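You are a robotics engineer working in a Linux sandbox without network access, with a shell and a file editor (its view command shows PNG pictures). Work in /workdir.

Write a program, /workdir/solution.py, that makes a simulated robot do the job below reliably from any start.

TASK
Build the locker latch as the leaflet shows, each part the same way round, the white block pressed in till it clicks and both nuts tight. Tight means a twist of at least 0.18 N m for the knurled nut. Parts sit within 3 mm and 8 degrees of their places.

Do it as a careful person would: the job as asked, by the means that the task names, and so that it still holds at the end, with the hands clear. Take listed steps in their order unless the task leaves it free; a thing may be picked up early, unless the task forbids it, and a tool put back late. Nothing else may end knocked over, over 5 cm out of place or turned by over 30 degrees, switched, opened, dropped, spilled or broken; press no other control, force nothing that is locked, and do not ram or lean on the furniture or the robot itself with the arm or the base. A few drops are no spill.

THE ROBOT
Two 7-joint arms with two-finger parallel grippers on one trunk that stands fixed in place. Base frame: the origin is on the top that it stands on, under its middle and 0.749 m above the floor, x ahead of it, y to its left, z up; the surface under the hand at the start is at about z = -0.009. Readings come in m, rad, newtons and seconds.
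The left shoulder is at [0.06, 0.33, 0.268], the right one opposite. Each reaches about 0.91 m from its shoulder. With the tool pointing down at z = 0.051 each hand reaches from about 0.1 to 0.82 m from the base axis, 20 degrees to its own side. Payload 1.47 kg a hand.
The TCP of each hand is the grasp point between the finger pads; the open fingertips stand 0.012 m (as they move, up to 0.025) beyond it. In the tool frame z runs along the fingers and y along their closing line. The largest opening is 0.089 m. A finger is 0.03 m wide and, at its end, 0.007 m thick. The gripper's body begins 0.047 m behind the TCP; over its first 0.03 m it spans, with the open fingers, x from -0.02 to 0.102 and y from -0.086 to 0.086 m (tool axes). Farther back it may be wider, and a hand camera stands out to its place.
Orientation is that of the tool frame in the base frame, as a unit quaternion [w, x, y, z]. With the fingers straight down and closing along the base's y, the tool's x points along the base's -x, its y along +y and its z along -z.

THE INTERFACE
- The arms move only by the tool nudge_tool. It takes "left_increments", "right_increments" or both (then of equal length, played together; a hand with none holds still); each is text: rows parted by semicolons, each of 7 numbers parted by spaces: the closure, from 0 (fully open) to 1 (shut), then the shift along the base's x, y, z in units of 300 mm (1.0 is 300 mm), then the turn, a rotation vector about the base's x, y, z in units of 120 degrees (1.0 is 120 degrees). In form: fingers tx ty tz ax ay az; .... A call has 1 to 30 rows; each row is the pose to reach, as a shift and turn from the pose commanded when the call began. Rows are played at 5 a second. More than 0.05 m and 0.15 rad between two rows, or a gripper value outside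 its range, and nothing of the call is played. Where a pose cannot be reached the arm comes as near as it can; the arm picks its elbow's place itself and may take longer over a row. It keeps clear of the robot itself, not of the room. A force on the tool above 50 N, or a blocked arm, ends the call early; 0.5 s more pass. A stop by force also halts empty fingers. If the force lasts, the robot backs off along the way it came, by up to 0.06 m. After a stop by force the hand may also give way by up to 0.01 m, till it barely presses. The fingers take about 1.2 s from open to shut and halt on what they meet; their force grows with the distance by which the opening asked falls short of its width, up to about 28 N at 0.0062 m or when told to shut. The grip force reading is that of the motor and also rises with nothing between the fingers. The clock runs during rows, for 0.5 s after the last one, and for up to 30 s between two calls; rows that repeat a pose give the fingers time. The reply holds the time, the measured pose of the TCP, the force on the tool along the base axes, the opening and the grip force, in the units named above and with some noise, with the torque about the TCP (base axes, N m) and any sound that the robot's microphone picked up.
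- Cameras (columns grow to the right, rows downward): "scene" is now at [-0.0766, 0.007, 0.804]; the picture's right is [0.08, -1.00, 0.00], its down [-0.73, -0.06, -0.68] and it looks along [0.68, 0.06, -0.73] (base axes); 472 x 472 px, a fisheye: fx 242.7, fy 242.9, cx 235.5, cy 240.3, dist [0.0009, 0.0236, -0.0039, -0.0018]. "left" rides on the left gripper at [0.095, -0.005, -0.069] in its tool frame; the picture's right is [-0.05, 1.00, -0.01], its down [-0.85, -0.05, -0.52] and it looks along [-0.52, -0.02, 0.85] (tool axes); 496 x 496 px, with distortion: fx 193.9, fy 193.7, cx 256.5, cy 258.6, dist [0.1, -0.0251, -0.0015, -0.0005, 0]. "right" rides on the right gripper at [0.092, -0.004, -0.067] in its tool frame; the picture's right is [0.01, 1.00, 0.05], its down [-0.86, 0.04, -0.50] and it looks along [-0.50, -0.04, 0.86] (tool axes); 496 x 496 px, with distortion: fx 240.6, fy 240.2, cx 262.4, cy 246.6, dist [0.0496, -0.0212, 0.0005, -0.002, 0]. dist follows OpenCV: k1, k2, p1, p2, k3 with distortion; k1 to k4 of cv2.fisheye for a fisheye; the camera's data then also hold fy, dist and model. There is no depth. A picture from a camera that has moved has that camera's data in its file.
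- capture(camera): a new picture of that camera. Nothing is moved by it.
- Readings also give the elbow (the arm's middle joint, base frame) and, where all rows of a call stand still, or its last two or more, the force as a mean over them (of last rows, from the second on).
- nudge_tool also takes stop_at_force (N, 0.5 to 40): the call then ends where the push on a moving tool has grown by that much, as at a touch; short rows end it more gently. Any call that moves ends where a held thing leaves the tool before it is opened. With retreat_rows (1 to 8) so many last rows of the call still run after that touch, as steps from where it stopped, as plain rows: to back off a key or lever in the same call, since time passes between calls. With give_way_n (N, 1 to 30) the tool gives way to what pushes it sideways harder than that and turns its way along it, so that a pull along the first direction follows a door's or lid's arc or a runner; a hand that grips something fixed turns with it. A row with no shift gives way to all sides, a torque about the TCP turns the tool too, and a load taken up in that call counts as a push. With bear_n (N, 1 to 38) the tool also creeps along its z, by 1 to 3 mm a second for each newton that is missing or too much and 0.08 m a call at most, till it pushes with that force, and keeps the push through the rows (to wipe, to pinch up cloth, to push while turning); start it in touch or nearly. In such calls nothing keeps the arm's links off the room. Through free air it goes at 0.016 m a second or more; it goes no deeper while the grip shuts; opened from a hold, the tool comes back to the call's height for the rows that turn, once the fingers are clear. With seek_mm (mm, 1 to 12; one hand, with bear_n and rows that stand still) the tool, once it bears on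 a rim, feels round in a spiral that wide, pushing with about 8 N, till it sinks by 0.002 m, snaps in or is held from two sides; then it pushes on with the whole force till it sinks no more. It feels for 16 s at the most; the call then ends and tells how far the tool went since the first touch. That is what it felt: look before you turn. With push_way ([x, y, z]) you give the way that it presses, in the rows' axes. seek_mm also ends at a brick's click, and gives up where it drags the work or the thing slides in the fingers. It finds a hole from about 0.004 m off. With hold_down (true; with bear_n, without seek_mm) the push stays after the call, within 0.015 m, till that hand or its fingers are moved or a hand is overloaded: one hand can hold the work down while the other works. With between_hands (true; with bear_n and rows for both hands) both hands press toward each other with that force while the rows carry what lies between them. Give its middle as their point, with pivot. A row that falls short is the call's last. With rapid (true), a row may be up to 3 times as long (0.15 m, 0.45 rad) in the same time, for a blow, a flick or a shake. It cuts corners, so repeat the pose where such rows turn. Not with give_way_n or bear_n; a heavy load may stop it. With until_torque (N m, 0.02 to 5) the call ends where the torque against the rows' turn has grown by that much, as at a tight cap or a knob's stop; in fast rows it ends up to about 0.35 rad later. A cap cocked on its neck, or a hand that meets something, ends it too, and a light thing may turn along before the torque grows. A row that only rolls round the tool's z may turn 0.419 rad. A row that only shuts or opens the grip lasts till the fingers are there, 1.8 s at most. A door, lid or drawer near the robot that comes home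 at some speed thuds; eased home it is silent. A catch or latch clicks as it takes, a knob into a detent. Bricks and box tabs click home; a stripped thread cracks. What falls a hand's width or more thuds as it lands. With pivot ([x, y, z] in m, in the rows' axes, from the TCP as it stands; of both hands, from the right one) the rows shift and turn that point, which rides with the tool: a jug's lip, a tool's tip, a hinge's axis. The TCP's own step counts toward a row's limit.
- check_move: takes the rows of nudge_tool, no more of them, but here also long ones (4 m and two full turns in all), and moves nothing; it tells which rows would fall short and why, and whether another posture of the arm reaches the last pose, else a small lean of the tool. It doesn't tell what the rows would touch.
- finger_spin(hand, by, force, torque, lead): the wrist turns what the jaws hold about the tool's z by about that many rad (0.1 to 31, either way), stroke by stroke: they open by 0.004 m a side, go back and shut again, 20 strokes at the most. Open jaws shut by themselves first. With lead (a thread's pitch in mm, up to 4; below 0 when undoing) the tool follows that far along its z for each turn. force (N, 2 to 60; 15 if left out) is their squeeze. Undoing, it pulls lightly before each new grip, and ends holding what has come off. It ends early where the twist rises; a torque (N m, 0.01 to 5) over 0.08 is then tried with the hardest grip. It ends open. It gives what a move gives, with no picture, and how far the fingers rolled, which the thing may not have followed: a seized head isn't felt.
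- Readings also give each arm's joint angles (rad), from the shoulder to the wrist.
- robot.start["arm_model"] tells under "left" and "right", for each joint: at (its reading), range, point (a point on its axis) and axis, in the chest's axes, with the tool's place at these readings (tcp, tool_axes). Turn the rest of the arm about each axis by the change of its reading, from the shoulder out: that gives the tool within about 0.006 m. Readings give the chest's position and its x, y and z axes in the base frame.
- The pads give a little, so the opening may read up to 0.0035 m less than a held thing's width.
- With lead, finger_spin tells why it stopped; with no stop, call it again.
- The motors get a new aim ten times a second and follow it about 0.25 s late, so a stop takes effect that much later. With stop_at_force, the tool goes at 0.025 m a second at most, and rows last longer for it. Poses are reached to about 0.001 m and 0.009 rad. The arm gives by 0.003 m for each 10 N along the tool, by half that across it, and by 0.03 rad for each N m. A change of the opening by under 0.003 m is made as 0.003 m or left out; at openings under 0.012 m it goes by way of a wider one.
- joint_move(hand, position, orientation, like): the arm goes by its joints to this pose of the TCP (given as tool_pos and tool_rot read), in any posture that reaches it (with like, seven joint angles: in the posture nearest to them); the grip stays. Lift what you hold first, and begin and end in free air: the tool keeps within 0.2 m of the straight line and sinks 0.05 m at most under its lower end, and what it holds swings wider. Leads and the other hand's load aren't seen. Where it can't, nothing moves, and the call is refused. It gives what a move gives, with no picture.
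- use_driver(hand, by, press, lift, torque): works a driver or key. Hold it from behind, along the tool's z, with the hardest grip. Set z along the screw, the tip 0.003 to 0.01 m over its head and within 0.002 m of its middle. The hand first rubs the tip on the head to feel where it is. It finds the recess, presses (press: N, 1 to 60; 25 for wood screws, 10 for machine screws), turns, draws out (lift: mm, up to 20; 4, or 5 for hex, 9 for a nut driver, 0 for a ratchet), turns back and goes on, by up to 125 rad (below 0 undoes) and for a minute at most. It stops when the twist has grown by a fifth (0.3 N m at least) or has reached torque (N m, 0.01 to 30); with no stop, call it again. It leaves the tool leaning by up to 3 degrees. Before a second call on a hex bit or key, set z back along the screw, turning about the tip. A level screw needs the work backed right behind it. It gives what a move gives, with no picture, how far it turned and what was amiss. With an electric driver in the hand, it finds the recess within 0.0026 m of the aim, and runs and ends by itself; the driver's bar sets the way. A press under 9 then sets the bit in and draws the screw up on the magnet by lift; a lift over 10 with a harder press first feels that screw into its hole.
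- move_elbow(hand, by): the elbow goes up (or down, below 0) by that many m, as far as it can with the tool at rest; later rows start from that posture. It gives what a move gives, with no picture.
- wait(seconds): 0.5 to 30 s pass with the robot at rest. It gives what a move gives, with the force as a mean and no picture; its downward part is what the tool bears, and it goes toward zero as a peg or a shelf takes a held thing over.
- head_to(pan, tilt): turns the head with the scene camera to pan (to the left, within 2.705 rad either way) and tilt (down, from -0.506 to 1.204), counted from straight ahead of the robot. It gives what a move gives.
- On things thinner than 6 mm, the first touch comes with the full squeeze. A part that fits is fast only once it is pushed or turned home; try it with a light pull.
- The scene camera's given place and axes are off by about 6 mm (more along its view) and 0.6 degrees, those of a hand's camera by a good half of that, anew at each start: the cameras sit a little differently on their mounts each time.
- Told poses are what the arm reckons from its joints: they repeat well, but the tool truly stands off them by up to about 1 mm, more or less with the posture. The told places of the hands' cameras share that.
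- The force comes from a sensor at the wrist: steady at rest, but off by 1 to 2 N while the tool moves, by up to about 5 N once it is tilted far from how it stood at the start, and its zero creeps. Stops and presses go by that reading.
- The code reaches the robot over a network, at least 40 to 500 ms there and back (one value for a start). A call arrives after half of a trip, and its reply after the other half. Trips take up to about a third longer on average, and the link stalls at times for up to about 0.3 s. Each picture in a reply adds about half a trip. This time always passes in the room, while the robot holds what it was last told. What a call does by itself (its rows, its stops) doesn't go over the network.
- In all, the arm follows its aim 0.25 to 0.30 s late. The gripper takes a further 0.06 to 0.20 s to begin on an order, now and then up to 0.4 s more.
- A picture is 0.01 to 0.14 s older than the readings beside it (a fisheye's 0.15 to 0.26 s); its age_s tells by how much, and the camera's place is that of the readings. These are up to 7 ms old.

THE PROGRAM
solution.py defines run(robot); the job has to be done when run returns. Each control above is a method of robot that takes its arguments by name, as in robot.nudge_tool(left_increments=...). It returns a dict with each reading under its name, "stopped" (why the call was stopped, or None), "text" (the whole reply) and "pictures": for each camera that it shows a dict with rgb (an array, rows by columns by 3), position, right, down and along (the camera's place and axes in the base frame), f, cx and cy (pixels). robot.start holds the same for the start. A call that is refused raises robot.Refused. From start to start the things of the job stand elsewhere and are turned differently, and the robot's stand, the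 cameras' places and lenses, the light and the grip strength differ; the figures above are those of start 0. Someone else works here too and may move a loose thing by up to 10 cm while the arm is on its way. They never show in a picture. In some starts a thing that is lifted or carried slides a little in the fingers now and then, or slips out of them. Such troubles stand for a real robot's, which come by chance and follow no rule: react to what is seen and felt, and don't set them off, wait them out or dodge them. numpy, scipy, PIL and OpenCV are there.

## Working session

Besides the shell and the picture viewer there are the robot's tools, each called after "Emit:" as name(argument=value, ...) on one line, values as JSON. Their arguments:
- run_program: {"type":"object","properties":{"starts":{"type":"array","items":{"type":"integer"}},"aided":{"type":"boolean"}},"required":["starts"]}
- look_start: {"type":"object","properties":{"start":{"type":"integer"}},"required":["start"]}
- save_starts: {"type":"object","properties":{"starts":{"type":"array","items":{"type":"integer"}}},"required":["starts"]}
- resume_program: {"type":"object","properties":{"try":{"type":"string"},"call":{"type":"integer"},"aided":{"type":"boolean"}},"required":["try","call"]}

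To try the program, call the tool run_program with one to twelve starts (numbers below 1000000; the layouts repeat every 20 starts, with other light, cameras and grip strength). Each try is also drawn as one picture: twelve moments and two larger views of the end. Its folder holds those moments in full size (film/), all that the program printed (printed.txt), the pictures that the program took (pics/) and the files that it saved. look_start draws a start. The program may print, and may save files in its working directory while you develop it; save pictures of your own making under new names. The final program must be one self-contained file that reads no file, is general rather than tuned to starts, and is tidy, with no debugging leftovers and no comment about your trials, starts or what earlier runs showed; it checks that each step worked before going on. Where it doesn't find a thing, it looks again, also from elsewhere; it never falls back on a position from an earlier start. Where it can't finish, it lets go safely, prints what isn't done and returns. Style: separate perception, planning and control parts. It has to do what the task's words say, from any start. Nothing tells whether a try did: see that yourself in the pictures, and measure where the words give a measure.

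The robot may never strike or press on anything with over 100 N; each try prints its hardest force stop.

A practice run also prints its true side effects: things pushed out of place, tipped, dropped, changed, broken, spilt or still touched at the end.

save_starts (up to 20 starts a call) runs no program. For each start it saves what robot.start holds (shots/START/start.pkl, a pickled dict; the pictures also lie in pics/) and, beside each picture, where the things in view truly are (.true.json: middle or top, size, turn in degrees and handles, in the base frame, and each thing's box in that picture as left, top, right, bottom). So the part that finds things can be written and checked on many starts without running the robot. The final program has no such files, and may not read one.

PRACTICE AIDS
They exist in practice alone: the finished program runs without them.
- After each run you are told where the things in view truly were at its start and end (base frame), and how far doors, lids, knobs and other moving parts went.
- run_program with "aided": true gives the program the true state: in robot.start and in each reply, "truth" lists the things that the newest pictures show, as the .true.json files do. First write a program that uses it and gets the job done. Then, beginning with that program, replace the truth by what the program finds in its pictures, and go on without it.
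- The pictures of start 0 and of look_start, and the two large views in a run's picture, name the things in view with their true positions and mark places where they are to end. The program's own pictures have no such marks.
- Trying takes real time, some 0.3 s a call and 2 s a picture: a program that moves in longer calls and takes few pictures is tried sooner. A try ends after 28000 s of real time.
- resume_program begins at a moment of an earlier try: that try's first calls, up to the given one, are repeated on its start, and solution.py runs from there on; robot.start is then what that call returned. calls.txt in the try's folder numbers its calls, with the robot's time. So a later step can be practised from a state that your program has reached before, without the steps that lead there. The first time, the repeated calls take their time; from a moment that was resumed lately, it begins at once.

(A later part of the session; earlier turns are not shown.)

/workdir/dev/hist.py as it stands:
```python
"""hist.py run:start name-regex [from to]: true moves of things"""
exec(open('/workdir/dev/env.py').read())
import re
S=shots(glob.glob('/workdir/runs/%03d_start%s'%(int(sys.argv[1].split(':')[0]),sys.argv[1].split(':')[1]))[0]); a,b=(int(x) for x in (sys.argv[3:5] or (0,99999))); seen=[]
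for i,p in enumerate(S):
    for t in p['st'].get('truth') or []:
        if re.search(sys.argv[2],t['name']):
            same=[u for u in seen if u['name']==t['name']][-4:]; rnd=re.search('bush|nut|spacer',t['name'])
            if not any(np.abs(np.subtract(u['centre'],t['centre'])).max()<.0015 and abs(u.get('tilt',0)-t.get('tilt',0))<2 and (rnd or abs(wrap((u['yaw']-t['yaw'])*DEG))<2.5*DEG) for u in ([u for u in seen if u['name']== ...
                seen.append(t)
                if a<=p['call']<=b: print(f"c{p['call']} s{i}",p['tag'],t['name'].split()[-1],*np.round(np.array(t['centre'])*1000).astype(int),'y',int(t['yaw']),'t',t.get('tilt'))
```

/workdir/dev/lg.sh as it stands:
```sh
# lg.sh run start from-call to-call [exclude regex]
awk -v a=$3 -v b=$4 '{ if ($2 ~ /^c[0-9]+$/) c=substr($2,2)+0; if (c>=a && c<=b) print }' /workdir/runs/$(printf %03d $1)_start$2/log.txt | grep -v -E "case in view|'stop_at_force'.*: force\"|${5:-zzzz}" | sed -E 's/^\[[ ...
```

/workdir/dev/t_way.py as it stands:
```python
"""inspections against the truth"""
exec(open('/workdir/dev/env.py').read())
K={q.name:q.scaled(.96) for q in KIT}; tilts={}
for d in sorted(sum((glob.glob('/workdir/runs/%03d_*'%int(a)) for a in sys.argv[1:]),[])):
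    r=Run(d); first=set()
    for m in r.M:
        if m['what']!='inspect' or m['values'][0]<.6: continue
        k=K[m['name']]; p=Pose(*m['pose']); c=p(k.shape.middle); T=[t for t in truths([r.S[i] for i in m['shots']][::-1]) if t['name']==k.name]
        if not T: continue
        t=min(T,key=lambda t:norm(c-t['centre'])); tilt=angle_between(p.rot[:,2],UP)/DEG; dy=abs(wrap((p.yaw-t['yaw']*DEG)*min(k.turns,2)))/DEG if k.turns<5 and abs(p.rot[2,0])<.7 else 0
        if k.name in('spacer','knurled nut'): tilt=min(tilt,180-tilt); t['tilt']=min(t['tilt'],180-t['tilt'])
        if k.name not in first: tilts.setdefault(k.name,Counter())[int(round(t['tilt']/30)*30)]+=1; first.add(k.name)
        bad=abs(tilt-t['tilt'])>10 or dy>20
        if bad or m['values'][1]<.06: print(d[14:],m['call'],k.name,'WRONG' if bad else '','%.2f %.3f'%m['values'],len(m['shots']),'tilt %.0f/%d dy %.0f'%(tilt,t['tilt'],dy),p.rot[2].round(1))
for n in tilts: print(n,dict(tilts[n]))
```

View /workdir/v/a.png

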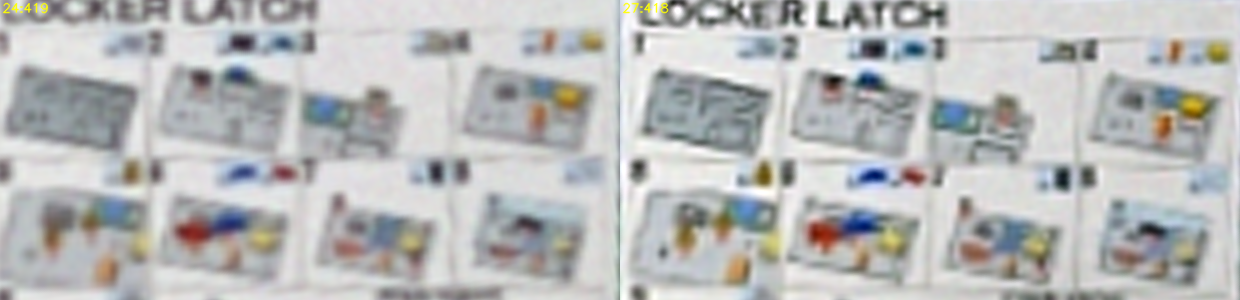

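```bash
cd /workdir; cat dev/resume.py dev/build.py dev/x_skip.py; python3 dev/lint.py | tail -5
```

```text
"""resume.py run:start call [experiment.py]: solution.py that goes on from that call with the scene as it was"""
import sys,pickle,glob,base64,subprocess
d=glob.glob('/workdir/runs/%03d_start%s'%(int(sys.argv[1].split(':')[0]),sys.argv[1].split(':')[1]))[0]; call=int(sys.argv[2])
f=open(d+'/marks.pkl','rb'); M=[]
while True:
    try: M.append(pickle.load(f))
    except Exception: break
m=[m for m in M if m['call']<=call][-1]; print(m['what'],m['name'],m['call'],[b for a,b in m['scene']['parts']])
open('/workdir/dev/_resume.py','w').write('''
import base64 as _b
_M = _pk.loads(_b.b64decode(%r)); _ST["calls"] = %d
def _restore(job):
    z, sc, rig = _M["scene"], job.scene, job.rig; k = z["scale"]; P = lambda p: p and Pose(*p)
    sc.set_board(k, P(z["board"])); sc.case = Body(CASE.scaled(k), P(z["case"])); sc.leaflet = Body(EASEL, P(z["leaflet"]), .006); sc.colours = z["colours"]
    if z["basket"]: sc.basket = Body(FULL_BASKET.scaled(z["basket"][1]), P(z["basket"][0]), .004)
    sc.kinds = [q.scaled(k) for q in KIT]; sc.parts = [Part(q) for q in sc.kinds for _ in q.seats]
    for p, (a, b) in zip(sc.parts, z["parts"]): p.pose, p.seat, p.fastened = P(a), b, b is not None
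    for c in z["mounts"]: rig.mounts[c][:] = z["mounts"][c]
    for arm in rig.arms: arm.choose_rest(); arm.closure = max(1 - arm.opening / WIDEST, 0)
    arm = rig.arm = max(rig.arms, key=lambda a: norm(a.tool.pos - a.rest.pos))
    kind = [q for q in sc.kinds if q.name == _M["name"]][0]
    if _M["what"] == "check":
        part = [p for p in sc.loose(kind) if not p.pose][0]; part.seat = int(np.argmin([norm(sc.seat_pose(kind, s).pos - _M["pose"][1]) for s in range(len(kind.seats))])); part.pose = sc.seat_pose(kind, part.seat); part.fastened = True
    if _M["what"] == "load" and rig.state[arm.hand + "_grasp_force"] > 10:
        arm.load = Body(kind.shape, Pose(*_TOOLS[arm.hand]).inv() @ P(_M["pose"])); arm.closure = 1; job.fitter.width = arm.opening
    return kind
def run(robot):
    job = Job(robot); kind = _restore(job); job.lookout.survey = lambda: None
    try: experiment(job, kind)
    except Exception: note(_tb.format_exc()); print("CRASH", _tb.format_exc()[-300:])
def experiment(job, kind): job.build()
'''%(base64.b64encode(pickle.dumps(m)).decode(),call))
f=open(d+'/shots.pkl','rb')
for i in range(m['shots'][-1]+1): p=pickle.load(f)
from scipy.spatial.transform import Rotation
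T={h:(Rotation.from_quat(list(p['st'][h+'_tool_rot'][1:])+[p['st'][h+'_tool_rot'][0]]).as_matrix().tolist(),list(map(float,p['st'][h+'_tool_pos']))) for h in ('left','right')}
open('/workdir/dev/_resume.py','a').write('_TOOLS = %r\n'%T)
subprocess.run(['python3','/workdir/dev/build.py','/workdir/dev/_resume.py']+sys.argv[3:])
"""build.py [final] [extra files...]: concatenates src into solution.py"""
import sys,glob
args=sys.argv[1:]; final='final' in args
parts=[open(f).read() for f in sorted(glob.glob('/workdir/src/*.py'))]
if final: text=''.join(l for l in ''.join(parts).splitlines(True) if '# DEV' not in l)
else: text=parts[0]+open('/workdir/dev/devhead.py').read()+''.join(parts[1:])+''.join('\n\n'+open(a).read() for a in args)
compile(text,'solution.py','exec'); open('/workdir/solution.py','w').write(text); print(len(text.splitlines()),'lines')

MOST_ATTEMPTS = 6
def run(robot):
    job = Job(robot); skip = []; undone = job.undone; job.undone = lambda: [s for s in undone() if s not in skip]
    for _ in range(3):
        try: job.build(); break
        except Exception as r:
            note("FAILURE", job.undone()[0][0].name, r, "" if isinstance(r, Failure) else _tb.format_exc()); print("FAILURE" if isinstance(r, Failure) else "CRASH", r)
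            if not job.scene.kinds: break
            with suppress(Exception): job.fitter.let_go()
            skip.append(job.undone()[0]); job.lookout.survey = lambda: None
    print("undone:", [k.name for k, _ in undone()])
    with suppress(Setback): job.rig.arm.park()
undefined set()
unused ['run', '__call__', '__matmul__']
attrs {'self.__dict__'}
long [140, 143, 147, 150, 159, 160, 161]
```

```bash
cd /workdir; python3 dev/resume.py 27:435 833; grep -n -E '^ *83[2-4]' runs/027_start435/calls.txt | cut -c1-120
```

```text
2789 lines
load knurled nut 821 [0, 0, 0, 0, 0, 0, 1, 0, 0, 0, 1, 0, 0, None]
832:832 1470.9 s nudge_tool
833:833 1471.1 s capture
834:834 1472.0 s check_move
```

Emit:
resume_program(try="027_start435", call=833, aided=true)

```text
start 435: the program ran to its end; ended at 1777 s after 125 calls; force stops 0; side effects: none; picture: runs/028_start435/film.png
truly, at the start (base frame, m): brass bush middle [0.187, 0.288, 0.016], turned 128.0 degrees; latch claw middle [0.405, 0.181, 0.012], turned 57.0 degrees; latch pawl middle [0.42, 0.268, 0.012], turned -1.0 degrees; solenoid middle [0.234, 0.205, 0.016], turned 71.0 degrees; door sensor middle [0.264, 0.276, 0.014], turned -22.0 degrees; door ejector middle [0.21, 0.157, 0.014], turned -151.0 degrees; relay circuit middle [0.39, 0.361, 0.016], turned 54.0 degrees; spacer middle [0.28, -0.317, 0.018], turned -147.0 degrees; latch cover middle [0.392, -0.263, 0.025], turned 82.0 degrees; terminal block middle [0.406, -0.086, 0.013], turned -170.0 degrees; knurled nut middle [0.161, -0.148, 0.002], turned 62.0 degrees; knurled nut middle [0.288, -0.247, 0.014], turned 133.0 degrees; leaflet middle [0.597, -0.007, 0.127], turned -85.0 degrees; latch case middle [0.297, -0.011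, 0.027], turned -85.0 degrees; latch kit board middle [0.332, -0.008, 0.004], turned -85.0 degrees; red t-shirt middle [0.347, 0.503, 0.031], its own corners (two of the hem, then the upper outer ends) [[0.279, 0.504, 0.0], [0.341, 0.502, 0.0], [0.389, 0.416, 0.001], [0.286, 0.56, -0.001]], the middle of its top edge [0.451, 0.487, 0.0], 19% lying open
truly, at the end (base frame, m): brass bush middle [0.267, 0.024, 0.02], turned 60.0 degrees; latch claw middle [0.267, 0.029, 0.019], turned -84.0 degrees; latch pawl middle [0.292, -0.017, 0.019], turned -88.0 degrees; solenoid middle [0.303, -0.065, 0.02], turned -86.0 degrees; door sensor middle [0.317, 0.032, 0.018], turned -86.0 degrees; door ejector middle [0.256, -0.035, 0.018], turned -86.0 degrees; relay circuit middle [0.338, -0.023, 0.02], turned -86.0 degrees; spacer middle [0.257, -0.089, 0.022], turned -161.0 degrees; spacer middle [0.337, 0.068, 0.022], turned -142.0 degrees; latch cover middle [0.297, -0.011, 0.044], turned 94.0 degrees; terminal block middle [0.342, -0.073, 0.02], turned 94.0 degrees; knurled nut middle [0.337, 0.069, 0.044], turned -128.0 degrees; knurled nut middle [0.257, -0.089, 0.044], turned 131.0 degrees; latch case middle [0.297, -0.01, 0.027], turned -86.0 degrees; latch kit board middle [0.332, -0.008, 0.004], turned -85.0 degrees; leaflet middle [0.597, -0.007, 0.127], turned -85.0 degrees
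```

```bash
cd /workdir; W=170 bash dev/lg.sh 28 435 0 9999 'swing|joint_move| case '; cat runs/028_start435/printed.txt; python3 dev/hist.py 28:435 nut
```

```text
c930 s28 drift [0.69 0.27 -0.17 0.04 -0.2 -0.2 0.61]
c931 s29 knurled nut [256.54 -89.59 49.61] 0.7128 0.257
c940 s31 check knurled nut 0.8167 0.5094 0.7744 [0.08 -0.02 5.09 13.68 4.45 27.28]
c940 s31 transfer knurled nut seat left 0.008075 36.71 25.71 [-0. 0. 27.56] [-0. 0. -1.] [-0. 0. -1.]
c945 s32 hover 1.312 [0.84 0.65 -0. 0. 0. 0.93]
c947 s32 at grip [-0.13 -0.5 -0.36 1.02 -4.35 1.98] [0.2 0.2 0.3]
c948 s32 closed 25.7 25.71 [0.8 -1.1 0. ]
c949 s32 > finger_spin {'hand': 'left', 'by': 25.0, 'force': 15.0, 'torque': 0.25, 'lead': 1.0} {'fingers rolled': 21.118, 'strokes': 7}
c950 s32 > finger_spin {'hand': 'left', 'by': 25.0, 'force': 15.0, 'torque': 0.25, 'lead': 1.0} {'stopped': 'the twist at the wrist rose to the torque asked for', 'finger
c950 s32 spun [0.87 0.24 1.08] 38.3
c958 s34 check knurled nut 0.7561 0.3483 0.8685 [-0.13 0.21 -0.18 -3.44 -4.61 -11.04]
c836 s0 survey nut 337 69 44 y -128 t 0
c836 s0 survey nut 258 -89 49 y 134 t 0
c955 s32 close nut 257 -89 44 y 131 t 0
```

```bash
cd /workdir; python3 dev/build.py
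```

```text
2763 lines
```

Emit:
run_program(starts=[445,458,465,455,442,446,450,453,459], aided=true)

```text
start 445: the program ran to its end; ended at 3019 s after 1418 calls; force stops 0; side effects: none; picture: runs/029_start445/film.png
truly, at the start (base frame, m): brass bush middle [0.306, 0.486, 0.016], turned -78.0 degrees; brass bush middle [0.291, 0.435, 0.016], turned -11.0 degrees; latch claw middle [0.46, 0.269, 0.013], turned 119.0 degrees; latch pawl middle [0.399, 0.337, 0.013], turned 116.0 degrees; solenoid middle [0.362, 0.265, 0.016], turned 53.0 degrees; door sensor middle [0.369, 0.461, 0.015], turned 18.0 degrees; door ejector middle [0.191, 0.366, 0.003], turned -75.0 degrees; relay circuit middle [0.496, 0.39, 0.016], turned -126.0 degrees; spacer middle [0.249, -0.241, 0.018], turned -169.0 degrees; latch cover middle [0.353, -0.112, 0.025], turned 82.0 degrees; terminal block middle [0.151, -0.223, 0.013], turned -160.0 degrees; knurled nut middle [0.113, -0.199, 0.007], turned -13.0 degrees; knurled nut middle [0.231, -0.176, 0.014], turned -2.0 degrees; red t-shirt middle [0.512, 0.589, 0.033], its own corners (two of the hem, then the upper outer ends) [[0.448, 0.611, 0.001], [0.506, 0.591, 0.002], [0.525, 0.494, 0.004], [0.471, 0.663, 0.001]], the middle of its top edge [0.606, 0.543, 0.002], 19% lying open; returns basket middle [0.519, 0.579, 0.03], turned -103.0 degrees; leaflet middle [0.596, 0.04, 0.128], turned -105.0 degrees
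truly, at the end (base frame, m): brass bush middle [0.291, 0.154, 0.02], turned -74.0 degrees; brass bush middle [0.31, 0.117, 0.02], turned -14.0 degrees; latch claw middle [0.292, 0.158, 0.019], turned -103.0 degrees; latch pawl middle [0.303, 0.11, 0.019], turned -104.0 degrees; solenoid middle [0.298, 0.063, 0.02], turned -103.0 degrees; door sensor middle [0.339, 0.147, 0.018], turned -103.0 degrees; relay circuit middle [0.342, 0.091, 0.02], turned -103.0 degrees; spacer middle [0.368, 0.174, 0.022], turned -151.0 degrees; latch cover middle [0.309, 0.114, 0.043], turned 76.0 degrees; terminal block middle [0.331, 0.045, 0.02], turned -104.0 degrees; knurled nut middle [0.25, 0.055, 0.043], turned 110.0 degrees; knurled nut middle [0.368, 0.175, 0.043], turned -9.0 degrees; red t-shirt middle [0.512, 0.589, 0.033], its own corners (two of the hem, then the upper outer ends) [[0.448, 0.611, 0.001], [0.506, 0.591, 0.002], [0.525, 0.494, 0.004], [0.471, 0.663, 0.001]], the middle of its top edge [0.606, 0.543, 0.002], 19% lying open; returns basket middle [0.519, 0.579, 0.03], turned -103.0 degrees
Trying the solenoid again: it slipped out of the fingers.
Trying the latch pawl again: it slipped out of the fingers.
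Trying the latch pawl again: it slipped out of the fingers.
Trying the knurled nut again: it slipped out of the fingers.
Trying the knurled nut again: it slipped out of the fingers.
The latch is built.

start 458: the program ran to its end; ended at 2153 s after 1077 calls; force stops 0; side effects: none; picture: runs/029_start458/film.png
truly, at the start (base frame, m): brass bush middle [0.261, 0.392, 0.015], turned -22.0 degrees; brass bush middle [0.25, 0.444, 0.015], turned -125.0 degrees; latch claw middle [0.455, 0.225, 0.012], turned -100.0 degrees; latch pawl middle [0.462, 0.472, 0.012], turned -131.0 degrees; solenoid middle [0.336, 0.274, 0.016], turned -84.0 degrees; door sensor middle [0.334, 0.453, 0.014], turned -178.0 degrees; door ejector middle [0.192, 0.298, 0.003], turned 22.0 degrees; relay circuit middle [0.415, 0.388, 0.015], turned -180.0 degrees; spacer middle [0.315, -0.004, 0.017], turned -120.0 degrees; latch cover middle [0.367, -0.121, 0.025], turned 92.0 degrees; terminal block middle [0.304, -0.242, 0.013], turned -152.0 degrees; knurled nut middle [0.168, -0.256, 0.004], turned -20.0 degrees; knurled nut middle [0.273, -0.173, 0.014], turned 87.0 degrees; red t-shirt middle [0.445, 0.615, 0.031], its own corners (two of the hem, then the upper outer ends) [[0.379, 0.628, 0.0], [0.439, 0.616, 0.0], [0.47, 0.522, 0.003], [0.395, 0.683, 0.0]], the middle of its top edge [0.545, 0.581, 0.0], 19% lying open; returns basket middle [0.453, 0.606, 0.026], turned -96.0 degrees; leaflet middle [0.601, 0.092, 0.127], turned -94.0 degrees
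truly, at the end (base frame, m): latch claw middle [0.282, 0.161, 0.019], turned -98.0 degrees; solenoid middle [0.301, 0.065, 0.02], turned -97.0 degrees; relay circuit middle [0.342, 0.1, 0.019], turned -96.0 degrees; spacer middle [0.253, 0.051, 0.021], turned 28.0 degrees; latch cover middle [0.305, 0.118, 0.043], turned 85.0 degrees; terminal block middle [0.337, 0.052, 0.019], turned -96.0 degrees; knurled nut middle [0.254, 0.051, 0.043], turned 118.0 degrees; red t-shirt middle [0.445, 0.615, 0.031], its own corners (two of the hem, then the upper outer ends) [[0.379, 0.628, 0.0], [0.439, 0.616, 0.0], [0.47, 0.522, 0.003], [0.395, 0.683, 0.0]], the middle of its top edge [0.545, 0.581, 0.0], 19% lying open; returns basket middle [0.453, 0.606, 0.026], turned -96.0 degrees
Trying the door sensor again: it slipped out of the fingers.
Trying the brass bush again: it slipped out of the fingers.
The latch is built.

start 465: the program ran to its end; ended at 2078 s after 1061 calls; force stops 0; side effects: none; picture: runs/029_start465/film.png
truly, at the start (base frame, m): brass bush middle [0.306, 0.486, 0.016], turned -78.0 degrees; brass bush middle [0.291, 0.435, 0.016], turned -11.0 degrees; latch claw middle [0.46, 0.269, 0.013], turned 119.0 degrees; latch pawl middle [0.399, 0.337, 0.013], turned 116.0 degrees; solenoid middle [0.362, 0.265, 0.016], turned 53.0 degrees; door sensor middle [0.369, 0.461, 0.015], turned 18.0 degrees; relay circuit middle [0.496, 0.39, 0.016], turned -126.0 degrees; latch cover middle [0.353, -0.112, 0.025], turned 82.0 degrees; terminal block middle [0.151, -0.223, 0.013], turned -160.0 degrees; knurled nut middle [0.113, -0.199, 0.007], turned -13.0 degrees; knurled nut middle [0.231, -0.176, 0.014], turned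 -2.0 degrees; red t-shirt middle [0.512, 0.589, 0.033], its own corners (two of the hem, then the upper outer ends) [[0.448, 0.611, 0.001], [0.506, 0.591, 0.002], [0.525, 0.494, 0.004], [0.471, 0.663, 0.001]], the middle of its top edge [0.606, 0.543, 0.002], 19% lying open; leaflet middle [0.596, 0.04, 0.128], turned -105.0 degrees; returns basket middle [0.519, 0.579, 0.03], turned -103.0 degrees; latch kit board middle [0.341, 0.107, 0.005], turned -103.0 degrees; latch case middle [0.308, 0.115, 0.026], turned -103.0 degrees
truly, at the end (base frame, m): latch claw middle [0.291, 0.158, 0.019], turned -101.0 degrees; solenoid middle [0.298, 0.063, 0.02], turned -104.0 degrees; relay circuit middle [0.342, 0.091, 0.02], turned -103.0 degrees; latch cover middle [0.307, 0.114, 0.043], turned 76.0 degrees; knurled nut middle [0.249, 0.055, 0.043], turned -115.0 degrees; red t-shirt middle [0.512, 0.589, 0.033], its own corners (two of the hem, then the upper outer ends) [[0.448, 0.611, 0.001], [0.506, 0.591, 0.002], [0.525, 0.494, 0.004], [0.471, 0.663, 0.001]], the middle of its top edge [0.606, 0.543, 0.002], 19% lying open; returns basket middle [0.519, 0.579, 0.03], turned -103.0 degrees
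Trying the brass bush again: the fingers met something.
The latch is built.

start 455: the program ran to its end; ended at 1477 s after 864 calls; force stops 0; side effects: none; picture: runs/029_start455/film.png
truly, at the start (base frame, m): latch claw middle [0.405, 0.181, 0.012], turned 57.0 degrees; latch pawl middle [0.42, 0.268, 0.012], turned -1.0 degrees; solenoid middle [0.234, 0.205, 0.016], turned 71.0 degrees; door sensor middle [0.264, 0.276, 0.014], turned -22.0 degrees; door ejector middle [0.21, 0.157, 0.014], turned -151.0 degrees; relay circuit middle [0.39, 0.361, 0.016], turned 54.0 degrees; latch cover middle [0.392, -0.263, 0.025], turned 82.0 degrees; terminal block middle [0.406, -0.086, 0.013], turned -170.0 degrees; knurled nut middle [0.161, -0.148, 0.002], turned 62.0 degrees; knurled nut middle [0.288, -0.247, 0.014], turned 133.0 degrees; leaflet middle [0.597, -0.007, 0.127], turned -85.0 degrees; red t-shirt middle [0.347, 0.503, 0.031], its own corners (two of the hem, then the upper outer ends) [[0.279, 0.504, 0.0], [0.341, 0.502, 0.0], [0.389, 0.416, 0.001], [0.286, 0.56, -0.001]], the middle of its top edge [0.451, 0.487, 0.0], 19% lying open; returns basket middle [0.357, 0.495, 0.028], turned -85.0 degrees; latch kit board middle [0.332, -0.008, 0.004], turned -85.0 degrees; latch case middle [0.297, -0.011, 0.027], turned -85.0 degrees
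truly, at the end (base frame, m): brass bush middle [0.265, 0.023, 0.02], turned 87.0 degrees; brass bush middle [0.297, -0.009, 0.02], turned 130.0 degrees; latch claw middle [0.265, 0.029, 0.019], turned -88.0 degrees; latch pawl middle [0.293, -0.018, 0.019], turned -87.0 degrees; solenoid middle [0.302, -0.065, 0.02], turned -86.0 degrees; door ejector middle [0.256, -0.035, 0.018], turned -85.0 degrees; relay circuit middle [0.337, -0.023, 0.02], turned -86.0 degrees; spacer middle [0.257, -0.089, 0.022], turned -152.0 degrees; spacer middle [0.336, 0.068, 0.022], turned -125.0 degrees; latch cover middle [0.297, -0.012, 0.044], turned 95.0 degrees; terminal block middle [0.341, -0.073, 0.02], turned 94.0 degrees; knurled nut middle [0.257, -0.09, 0.044], turned 67.0 degrees; knurled nut middle [0.336, 0.069, 0.044], turned 135.0 degrees; red t-shirt middle [0.347, 0.503, 0.031], its own corners (two of the hem, then the upper outer ends) [[0.279, 0.504, 0.0], [0.341, 0.502, 0.0], [0.389, 0.416, 0.001], [0.286, 0.56, -0.001]], the middle of its top edge [0.451, 0.487, 0.0], 19% lying open; returns basket middle [0.357, 0.495, 0.028], turned -85.0 degrees
The latch is built.

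start 442: the program ran to its end; ended at 1572 s after 917 calls; force stops 0; side effects: none; picture: runs/029_start442/film.png
truly, at the start (base frame, m): brass bush middle [0.286, 0.23, 0.012], turned -42.0 degrees; brass bush middle [0.226, 0.233, 0.001], turned 121.0 degrees; latch claw middle [0.515, 0.262, 0.009], turned -91.0 degrees; latch pawl middle [0.504, 0.357, 0.009], turned -125.0 degrees; solenoid middle [0.427, -0.103, 0.013], turned -170.0 degrees; door sensor middle [0.32, 0.328, 0.011], turned 6.0 degrees; door ejector middle [0.187, 0.157, -0.001], turned -1.0 degrees; relay circuit middle [0.336, 0.151, 0.012], turned 158.0 degrees; spacer middle [0.496, -0.156, 0.014], turned -117.0 degrees; spacer middle [0.246, -0.399, -0.002], turned -140.0 degrees; latch cover middle [0.393, -0.236, 0.021], turned 76.0 degrees; knurled nut middle [0.225, -0.29, 0.01], turned -82.0 degrees; knurled nut middle [0.291, -0.265, 0.01], turned -158.0 degrees; leaflet middle [0.638, 0.001, 0.124], turned -97.0 degrees; latch kit board middle [0.372, 0.003, 0.001], turned -97.0 degrees; latch case middle [0.339, 0.007, 0.023], turned -97.0 degrees
truly, at the end (base frame, m): brass bush middle [0.316, 0.045, 0.016], turned 175.0 degrees; latch claw middle [0.317, 0.05, 0.016], turned -95.0 degrees; latch pawl middle [0.333, 0.001, 0.016], turned -97.0 degrees; solenoid middle [0.334, -0.045, 0.017], turned -97.0 degrees; door sensor middle [0.365, 0.043, 0.015], turned -97.0 degrees; door ejector middle [0.296, -0.009, 0.015], turned -97.0 degrees; relay circuit middle [0.374, -0.012, 0.016], turned -97.0 degrees; spacer middle [0.39, 0.074, 0.018], turned -123.0 degrees; spacer middle [0.286, -0.059, 0.018], turned -78.0 degrees; latch cover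 middle [0.339, 0.008, 0.04], turned 84.0 degrees; terminal block middle [0.369, -0.06, 0.016], turned 83.0 degrees; knurled nut middle [0.286, -0.06, 0.04], turned 53.0 degrees; knurled nut middle [0.391, 0.075, 0.04], turned 21.0 degrees; red t-shirt middle [0.487, 0.502, 0.029], its own corners (two of the hem, then the upper outer ends) [[0.421, 0.516, -0.003], [0.481, 0.502, -0.002], [0.512, 0.409, 0.002], [0.438, 0.57, -0.003]], the middle of its top edge [0.586, 0.466, -0.002], 18% lying open
Trying the solenoid again: it slipped out of the fingers.
The latch is built.

start 446: the program ran to its end; ended at 1664 s after 824 calls; force stops 0; side effects: none; picture: runs/029_start446/film.png
truly, at the start (base frame, m): brass bush middle [0.237, 0.325, 0.008], turned -117.0 degrees; brass bush middle [0.246, 0.286, 0.008], turned -33.0 degrees; latch claw middle [0.461, -0.051, 0.016], turned -135.0 degrees; latch pawl middle [0.519, 0.261, 0.016], turned 22.0 degrees; solenoid middle [0.351, 0.403, 0.02], turned 26.0 degrees; door sensor middle [0.554, 0.337, 0.018], turned 26.0 degrees; door ejector middle [0.321, 0.296, 0.018], turned -105.0 degrees; relay circuit middle [0.462, 0.384, 0.019], turned -56.0 degrees; spacer middle [0.21, -0.255, 0.021], turned -113.0 degrees; latch cover middle [0.357, -0.146, 0.028], turned 68.0 degrees; terminal block middle [0.446, 0.234, 0.016], turned -146.0 degrees; knurled nut middle [0.234, -0.291, 0.006], turned 110.0 degrees; knurled nut middle [0.276, -0.116, 0.017], turned -29.0 degrees; latch case middle [0.337, 0.076, 0.029], turned -105.0 degrees; latch kit board middle [0.369, 0.067, 0.008], turned -105.0 degrees; leaflet middle [0.633, 0.015, 0.132], turned -105.0 degrees
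truly, at the end (base frame, m): brass bush middle [0.321, 0.115, 0.023], turned -55.0 degrees; brass bush middle [0.338, 0.077, 0.023], turned -22.0 degrees; latch claw middle [0.322, 0.12, 0.022], turned -101.0 degrees; latch pawl middle [0.331, 0.07, 0.022], turned -107.0 degrees; solenoid middle [0.326, 0.025, 0.023], turned -105.0 degrees; door sensor middle [0.368, 0.106, 0.021], turned -105.0 degrees; door ejector middle [0.293, 0.067, 0.021], turned -105.0 degrees; relay circuit middle [0.37, 0.051, 0.023], turned -105.0 degrees; spacer middle [0.278, 0.018, 0.025], turned -115.0 degrees; spacer middle [0.397, 0.133, 0.025], turned -96.0 degrees; latch cover middle [0.337, 0.076, 0.046], turned 75.0 degrees; terminal block middle [0.358, 0.007, 0.023], turned -105.0 degrees; knurled nut middle [0.278, 0.018, 0.046], turned -19.0 degrees; knurled nut middle [0.397, 0.133, 0.046], turned -20.0 degrees
The latch is built.

start 450: the program ran to its end; ended at 1593 s after 884 calls; force stops 0; side effects: none; picture: runs/029_start450/film.png
truly, at the start (base frame, m): brass bush middle [0.308, 0.34, 0.011], turned 74.0 degrees; brass bush middle [0.309, 0.302, 0.011], turned -24.0 degrees; latch claw middle [0.596, 0.401, -0.004], turned -36.0 degrees; latch pawl middle [0.474, 0.152, 0.008], turned -153.0 degrees; solenoid middle [0.552, 0.323, 0.011], turned -163.0 degrees; door sensor middle [0.456, 0.239, 0.009], turned 94.0 degrees; door ejector middle [0.369, 0.449, 0.009], turned -56.0 degrees; relay circuit middle [0.432, 0.43, 0.011], turned -44.0 degrees; spacer middle [0.147, -0.205, 0.001], turned -104.0 degrees; spacer middle [0.307, -0.134, 0.013], turned 137.0 degrees; latch cover middle [0.255, -0.079, 0.02], turned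 48.0 degrees; terminal block middle [0.144, -0.171, 0.008], turned 178.0 degrees; knurled nut middle [0.063, 0.096, -0.002], turned -145.0 degrees; knurled nut middle [0.14, -0.074, 0.009], turned 84.0 degrees; leaflet middle [0.539, -0.04, 0.123], turned -123.0 degrees; latch kit board middle [0.325, 0.123, 0.0], turned -123.0 degrees
truly, at the end (base frame, m): latch claw middle [0.296, 0.188, 0.015], turned -122.0 degrees; solenoid middle [0.27, 0.096, 0.015], turned -123.0 degrees; door ejector middle [0.252, 0.145, 0.013], turned -123.0 degrees; relay circuit middle [0.32, 0.108, 0.014], turned -122.0 degrees; spacer middle [0.222, 0.104, 0.016], turned -165.0 degrees; spacer middle [0.371, 0.178, 0.016], turned 135.0 degrees; latch cover middle [0.297, 0.141, 0.037], turned 58.0 degrees; knurled nut middle [0.372, 0.178, 0.038], turned -85.0 degrees; knurled nut middle [0.222, 0.104, 0.038], turned 151.0 degrees; leaflet middle [0.539, -0.04, 0.123], turned -123.0 degrees
The latch is built.

start 453: the program ran to its end; ended at 1695 s after 864 calls; force stops 0; side effects: none; picture: runs/029_start453/film.png
truly, at the start (base frame, m): brass bush middle [0.304, 0.342, 0.011], turned 146.0 degrees; brass bush middle [0.255, 0.355, 0.011], turned 90.0 degrees; latch claw middle [0.499, 0.363, 0.008], turned -161.0 degrees; latch pawl middle [0.354, 0.459, 0.008], turned 39.0 degrees; solenoid middle [0.41, 0.275, 0.012], turned -39.0 degrees; door sensor middle [0.394, 0.445, 0.01], turned -50.0 degrees; door ejector middle [0.293, 0.279, 0.01], turned 15.0 degrees; relay circuit middle [0.483, 0.469, 0.011], turned -180.0 degrees; latch cover middle [0.319, -0.112, 0.02], turned 76.0 degrees; terminal block middle [0.152, -0.186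, 0.008], turned 148.0 degrees; knurled nut middle [0.239, -0.209, 0.009], turned -178.0 degrees; knurled nut middle [0.213, -0.134, 0.009], turned -119.0 degrees; leaflet middle [0.59, 0.023, 0.123], turned -103.0 degrees; latch kit board middle [0.346, 0.129, 0.0], turned -104.0 degrees; red t-shirt middle [0.522, 0.609, 0.027], its own corners (two of the hem, then the upper outer ends) [[0.458, 0.631, -0.004], [0.516, 0.61, -0.004], [0.534, 0.513, -0.004], [0.482, 0.683, -0.004]], the middle of its top edge [0.616, 0.561, -0.004], 19% lying open; latch case middle [0.313, 0.137, 0.022], turned -104.0 degrees
truly, at the end (base frame, m): brass bush middle [0.314, 0.139, 0.015], turned 134.0 degrees; brass bush middle [0.295, 0.177, 0.015], turned 77.0 degrees; latch claw middle [0.297, 0.182, 0.015], turned -104.0 degrees; latch pawl middle [0.307, 0.132, 0.015], turned -104.0 degrees; solenoid middle [0.302, 0.084, 0.016], turned -104.0 degrees; door sensor middle [0.344, 0.169, 0.014], turned -103.0 degrees; door ejector middle [0.267, 0.126, 0.014], turned -104.0 degrees; relay circuit middle [0.347, 0.112, 0.015], turned -104.0 degrees; spacer middle [0.375, 0.197, 0.017], turned 177.0 degrees; latch cover middle [0.314, 0.137, 0.039], turned 76.0 degrees; terminal block middle [0.335, 0.065, 0.015], turned 76.0 degrees; knurled nut middle [0.251, 0.076, 0.039], turned -178.0 degrees; knurled nut middle [0.375, 0.198, 0.039], turned -62.0 degrees; red t-shirt middle [0.522, 0.609, 0.027], its own corners (two of the hem, then the upper outer ends) [[0.458, 0.631, -0.004], [0.516, 0.61, -0.004], [0.534, 0.513, -0.004], [0.482, 0.683, -0.004]], the middle of its top edge [0.616, 0.561, -0.004], 19% lying open
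The latch is built.

start 459: the program ran to its end; ended at 2302 s after 1204 calls; force stops 0; side effects: none; picture: runs/029_start459/film.png
truly, at the start (base frame, m): brass bush middle [0.207, 0.291, 0.005], turned -87.0 degrees; brass bush middle [0.216, 0.345, 0.005], turned 12.0 degrees; latch claw middle [0.224, 0.005, 0.013], turned 91.0 degrees; latch pawl middle [0.514, 0.185, 0.013], turned -99.0 degrees; solenoid middle [0.368, 0.428, 0.017], turned 70.0 degrees; door sensor middle [0.428, 0.241, 0.015], turned -122.0 degrees; door ejector middle [0.302, 0.415, 0.015], turned 95.0 degrees; relay circuit middle [0.494, 0.244, 0.017], turned -163.0 degrees; latch cover middle [0.373, -0.125, 0.026], turned 74.0 degrees; terminal block middle [0.318, -0.322, 0.002], turned 108.0 degrees; knurled nut middle [0.14, -0.117, 0.003], turned -153.0 degrees; knurled nut middle [0.255, -0.16, 0.015], turned 90.0 degrees; leaflet middle [0.62, 0.009, 0.128], turned -101.0 degrees; latch case middle [0.33, 0.101, 0.027], turned -101.0 degrees; latch kit board middle [0.364, 0.094, 0.006], turned -101.0 degrees; red t-shirt middle [0.518, 0.582, 0.033], its own corners (two of the hem, then the upper outer ends) [[0.453, 0.602, 0.001], [0.512, 0.583, 0.002], [0.534, 0.487, 0.001], [0.475, 0.654, 0.001]], the middle of its top edge [0.614, 0.539, 0.002], 19% lying open
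truly, at the end (base frame, m): brass bush middle [0.332, 0.102, 0.021], turned -92.0 degrees; brass bush middle [0.312, 0.14, 0.021], turned 83.0 degrees; latch claw middle [0.313, 0.144, 0.02], turned -97.0 degrees; latch pawl middle [0.326, 0.094, 0.02], turned -106.0 degrees; solenoid middle [0.323, 0.047, 0.021], turned -101.0 degrees; door ejector middle [0.287, 0.087, 0.019], turned -101.0 degrees; relay circuit middle [0.367, 0.077, 0.021], turned -101.0 degrees; latch cover middle [0.331, 0.101, 0.044], turned 79.0 degrees; terminal block middle [0.357, 0.03, 0.021], turned -101.0 degrees; knurled nut middle [0.274, 0.036, 0.045], turned 172.0 degrees; red t-shirt middle [0.518, 0.582, 0.033], its own corners (two of the hem, then the upper outer ends) [[0.453, 0.602, 0.001], [0.512, 0.583, 0.002], [0.534, 0.487, 0.001], [0.475, 0.654, 0.001]], the middle of its top edge [0.614, 0.539, 0.002], 19% lying open
Trying the terminal block again: it slipped out of the fingers.
Trying the brass bush again: it slipped out of the fingers.
Trying the brass bush again: it slipped out of the fingers.
Trying the latch pawl again: it slipped out of the fingers.
The latch is built.
```

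```bash
cd /workdir; export OMP_NUM_THREADS=1 OPENBLAS_NUM_THREADS=1; cp -r src old/src_run29; cat dev/t_audit.py; python3 dev/marg.py 29 | grep -v 'slipped'; sed -i "s/if k.name in('spacer','knurled nut'): tilt=min/if k.name=='spacer': tilt=min/" dev/t_way.py; python3 dev/t_way.py 29
```

```text
exec(open('/workdir/dev/env.py').read())
cv2.setNumThreads(1)
log=[]
def note(*a): log.append(a)
out=[]
for d in sys.argv[2:]:
    r=Run(d); line=[]
    for m in r.M:
        if m['what']=='check' and not (d=='20:0' and m['call']>900):
            sc,k,p=r.scene(m); V=r.views(m['shots']); seat=int(np.argmin([norm(sc.seat_pose(k,s).pos-p.pos) for s in range(len(k.seats))]))
            for v in V: sc.anchor(v,Body(k.shape,sc.seat_pose(k,seat)))
            sh=min(a[-1] for a in log[-len(V):]); q=sc.seated_pose(V,k,seat); a=log[-1]; line.append('%s%s %.2f/%.2f %.1f,%.1f,%.1f'%('' if q else '!',k.name.split()[-1][:4],a[2],sh,*a[5][:3]))
            part=[x for x in sc.loose(k) if not x.pose][0]; part.pose=q or p
            T=[t for v in V for t in r.S[v.i]['st']['truth']]
            for kk in sc.kinds:
                for s in range(len(kk.seats)):
                    P=sc.seat_pose(kk,s); b=Body(kk.shape,P); there=any(t['name']==kk.name and norm(np.array(t['centre'])-b.middle)<.004 for t in T)
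                    scr=[x for x in sc.opaque(sc.case) if norm(x.middle-b.middle)>.003 or x.shape is not kk.shape]
                    P2=fit_pose(V,kk.shape,P,[MM,MM,.5*MM,0,0,.05],screens=scr); share,L=edge_support(V,kk.shape,P2,scr); col=np.mean([sweep_colours(v,kk.shape,P2,np.zeros((1,3)),scr) for v in V])
                    out.append((d,m['call'],k.name,kk.name,there,share,L,col))
    print(d,'; '.join(line),flush=True)
pickle.dump(out,open(sys.argv[1],'wb'))
029_start442 [1566 c915 s179 r3364] check free 3
029_start445 [3006 c1415 s269 r5485] chec free 8
  c149 check sensor 1.012 0.9675 0.6747 [ 1.78 -0.68 2.18 -8.36 -9.37 4.07]
  c617 check pawl -0.563 0 0.2566 [ -0.24 0.37 12.57 -11.15 -109.45 28.78]
  c629 check pawl -0.5453 0 0.2771 [-0.2 0.78 11.01 75.64 4.94 54.63]
  c749 presence bush 0.4686
  c1192 inspect nut [ 27.4 389.36 7.41] 0 0
  c1278 transfer nut seat right 5.125 35.38 24.38 [-1.5 0. 35.8] [-0.57 0.15 -0.8 ] [-0. 0. -1.]
  c1287 hover 0.524 [ 0.15 -0.73 0.03 0. -0. 2.99]
029_start446 [1657 c822 s165 r3220] check free 2
  c190 inspect terminal [446.24 233.66 16.63] 1.341 0.05938
029_start450 [1588 c882 s167 r3212] check free 2
  c192 inspect terminal [ 144.02 -171.48 7.68] 1.337 0.06023
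  c295 inspect ejector [368.61 449.05 9.23] 1.385 0.05707
  c349 hover 0.5585 [ 0.53 -0.06 -0.01 0. 0. 4.1 ]
029_start453 [1689 c862 s167 r3355] check free 3
  c696 hover 0.8245 [ 2.13 1.31 -0.02 -0. 0. 0.07]
029_start455 [1467 c862 s176 r2925] check free 2
  c316 inspect solenoid [232.43 204.88 16.77] -0.02638 0
  c771 check cover 1.074 0.5446 0.6434 [ 1.06 -1.23 -0. 0.26 8.32 -0.78]
  c780 inspect nut [ 290.66 -221.59 22.18] -0.04491 0
  c841 hover 0.4037 [-0.11 0.18 -0.01 0. 0. 1.05]
  c862 check nut 0.7112 0.4254 0.5079 [ -1.61 0.2 3.27 -50.45 -23.93 0.74]
029_start458 [2144 c1074 s214 r4000] chec free 4
  c161 inspect sensor [340.55 396.9 13.59] -0.6657 0
  c891 presence sensor 0.4709
029_start459 [2294 c1202 s206 r5319] chec free 3
  c351 presence sensor 0.2013
  c729 check claw 0.7618 0.7592 0.4174 [ -0.65 -0.25 10.59 5.69 -43.8 -35.73]
  c801 check claw 0.6343 0.6115 0.4017 [ -0.71 -1.77 7.55 -98.01 38.73 10.12]
  c966 check claw 1.515 1.308 0.8954 [ -0.3 -0.08 6.24 79.88 -140.52 102.39]
  c1004 case [ 2. -1.78 0.36 -2.48 -1.24 -0.66] 0.7477
  c1004 case [ 1.81 -2.05 0.11 -0.59 -0.21 -0.3 ] 0.7803
  c1027 case [ 2.13 -1.87 0.06 -1.02 0.9 -1.76] 0.7643
  c1040 case [ 2.06 -1.69 0.59 -0.96 -3.84 -0.67] 0.8542
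  c1040 case [ 1.97 -1.92 0.31 -0.07 3.36 -1.05] 0.7371
  c1071 case [ 1.97 -1.82 0.34 1.07 -0.32 -0.63] 0.7564
029_start465 [2071 c1059 s214 r3885] chec free 4
  c335 hover 1.17 [-2.65 -0.77 -0.01 0. 0. 2.33]
  c356 inspect ejector [442.4 103.69 14.62] 1.39 0.06178
  c443 SETBACK bush the fingers met something
  c504 inspect bush [306.68 486.01 15.41] -0.5846 0
  c923 inspect nut [ 146.11 -333.77 7.57] 0.2197 0
  c945 inspect nut [ 435.05 -119.03 10.44] 0.3242 0
029_start446 190 terminal block  1.34 0.059 3 tilt 90/90 dy 1 [-0.  1.  0.]
029_start450 295 door ejector  1.38 0.057 3 tilt 0/0 dy 0 [-0. -0.  1.]
door sensor {0: 9}
relay circuit {0: 9}
terminal block {90: 9}
door ejector {0: 9}
solenoid {0: 9}
brass bush {0: 9}
latch pawl {0: 9}
latch claw {0: 9}
spacer {0: 9}
latch cover {0: 9}
knurled nut {0: 9}
```

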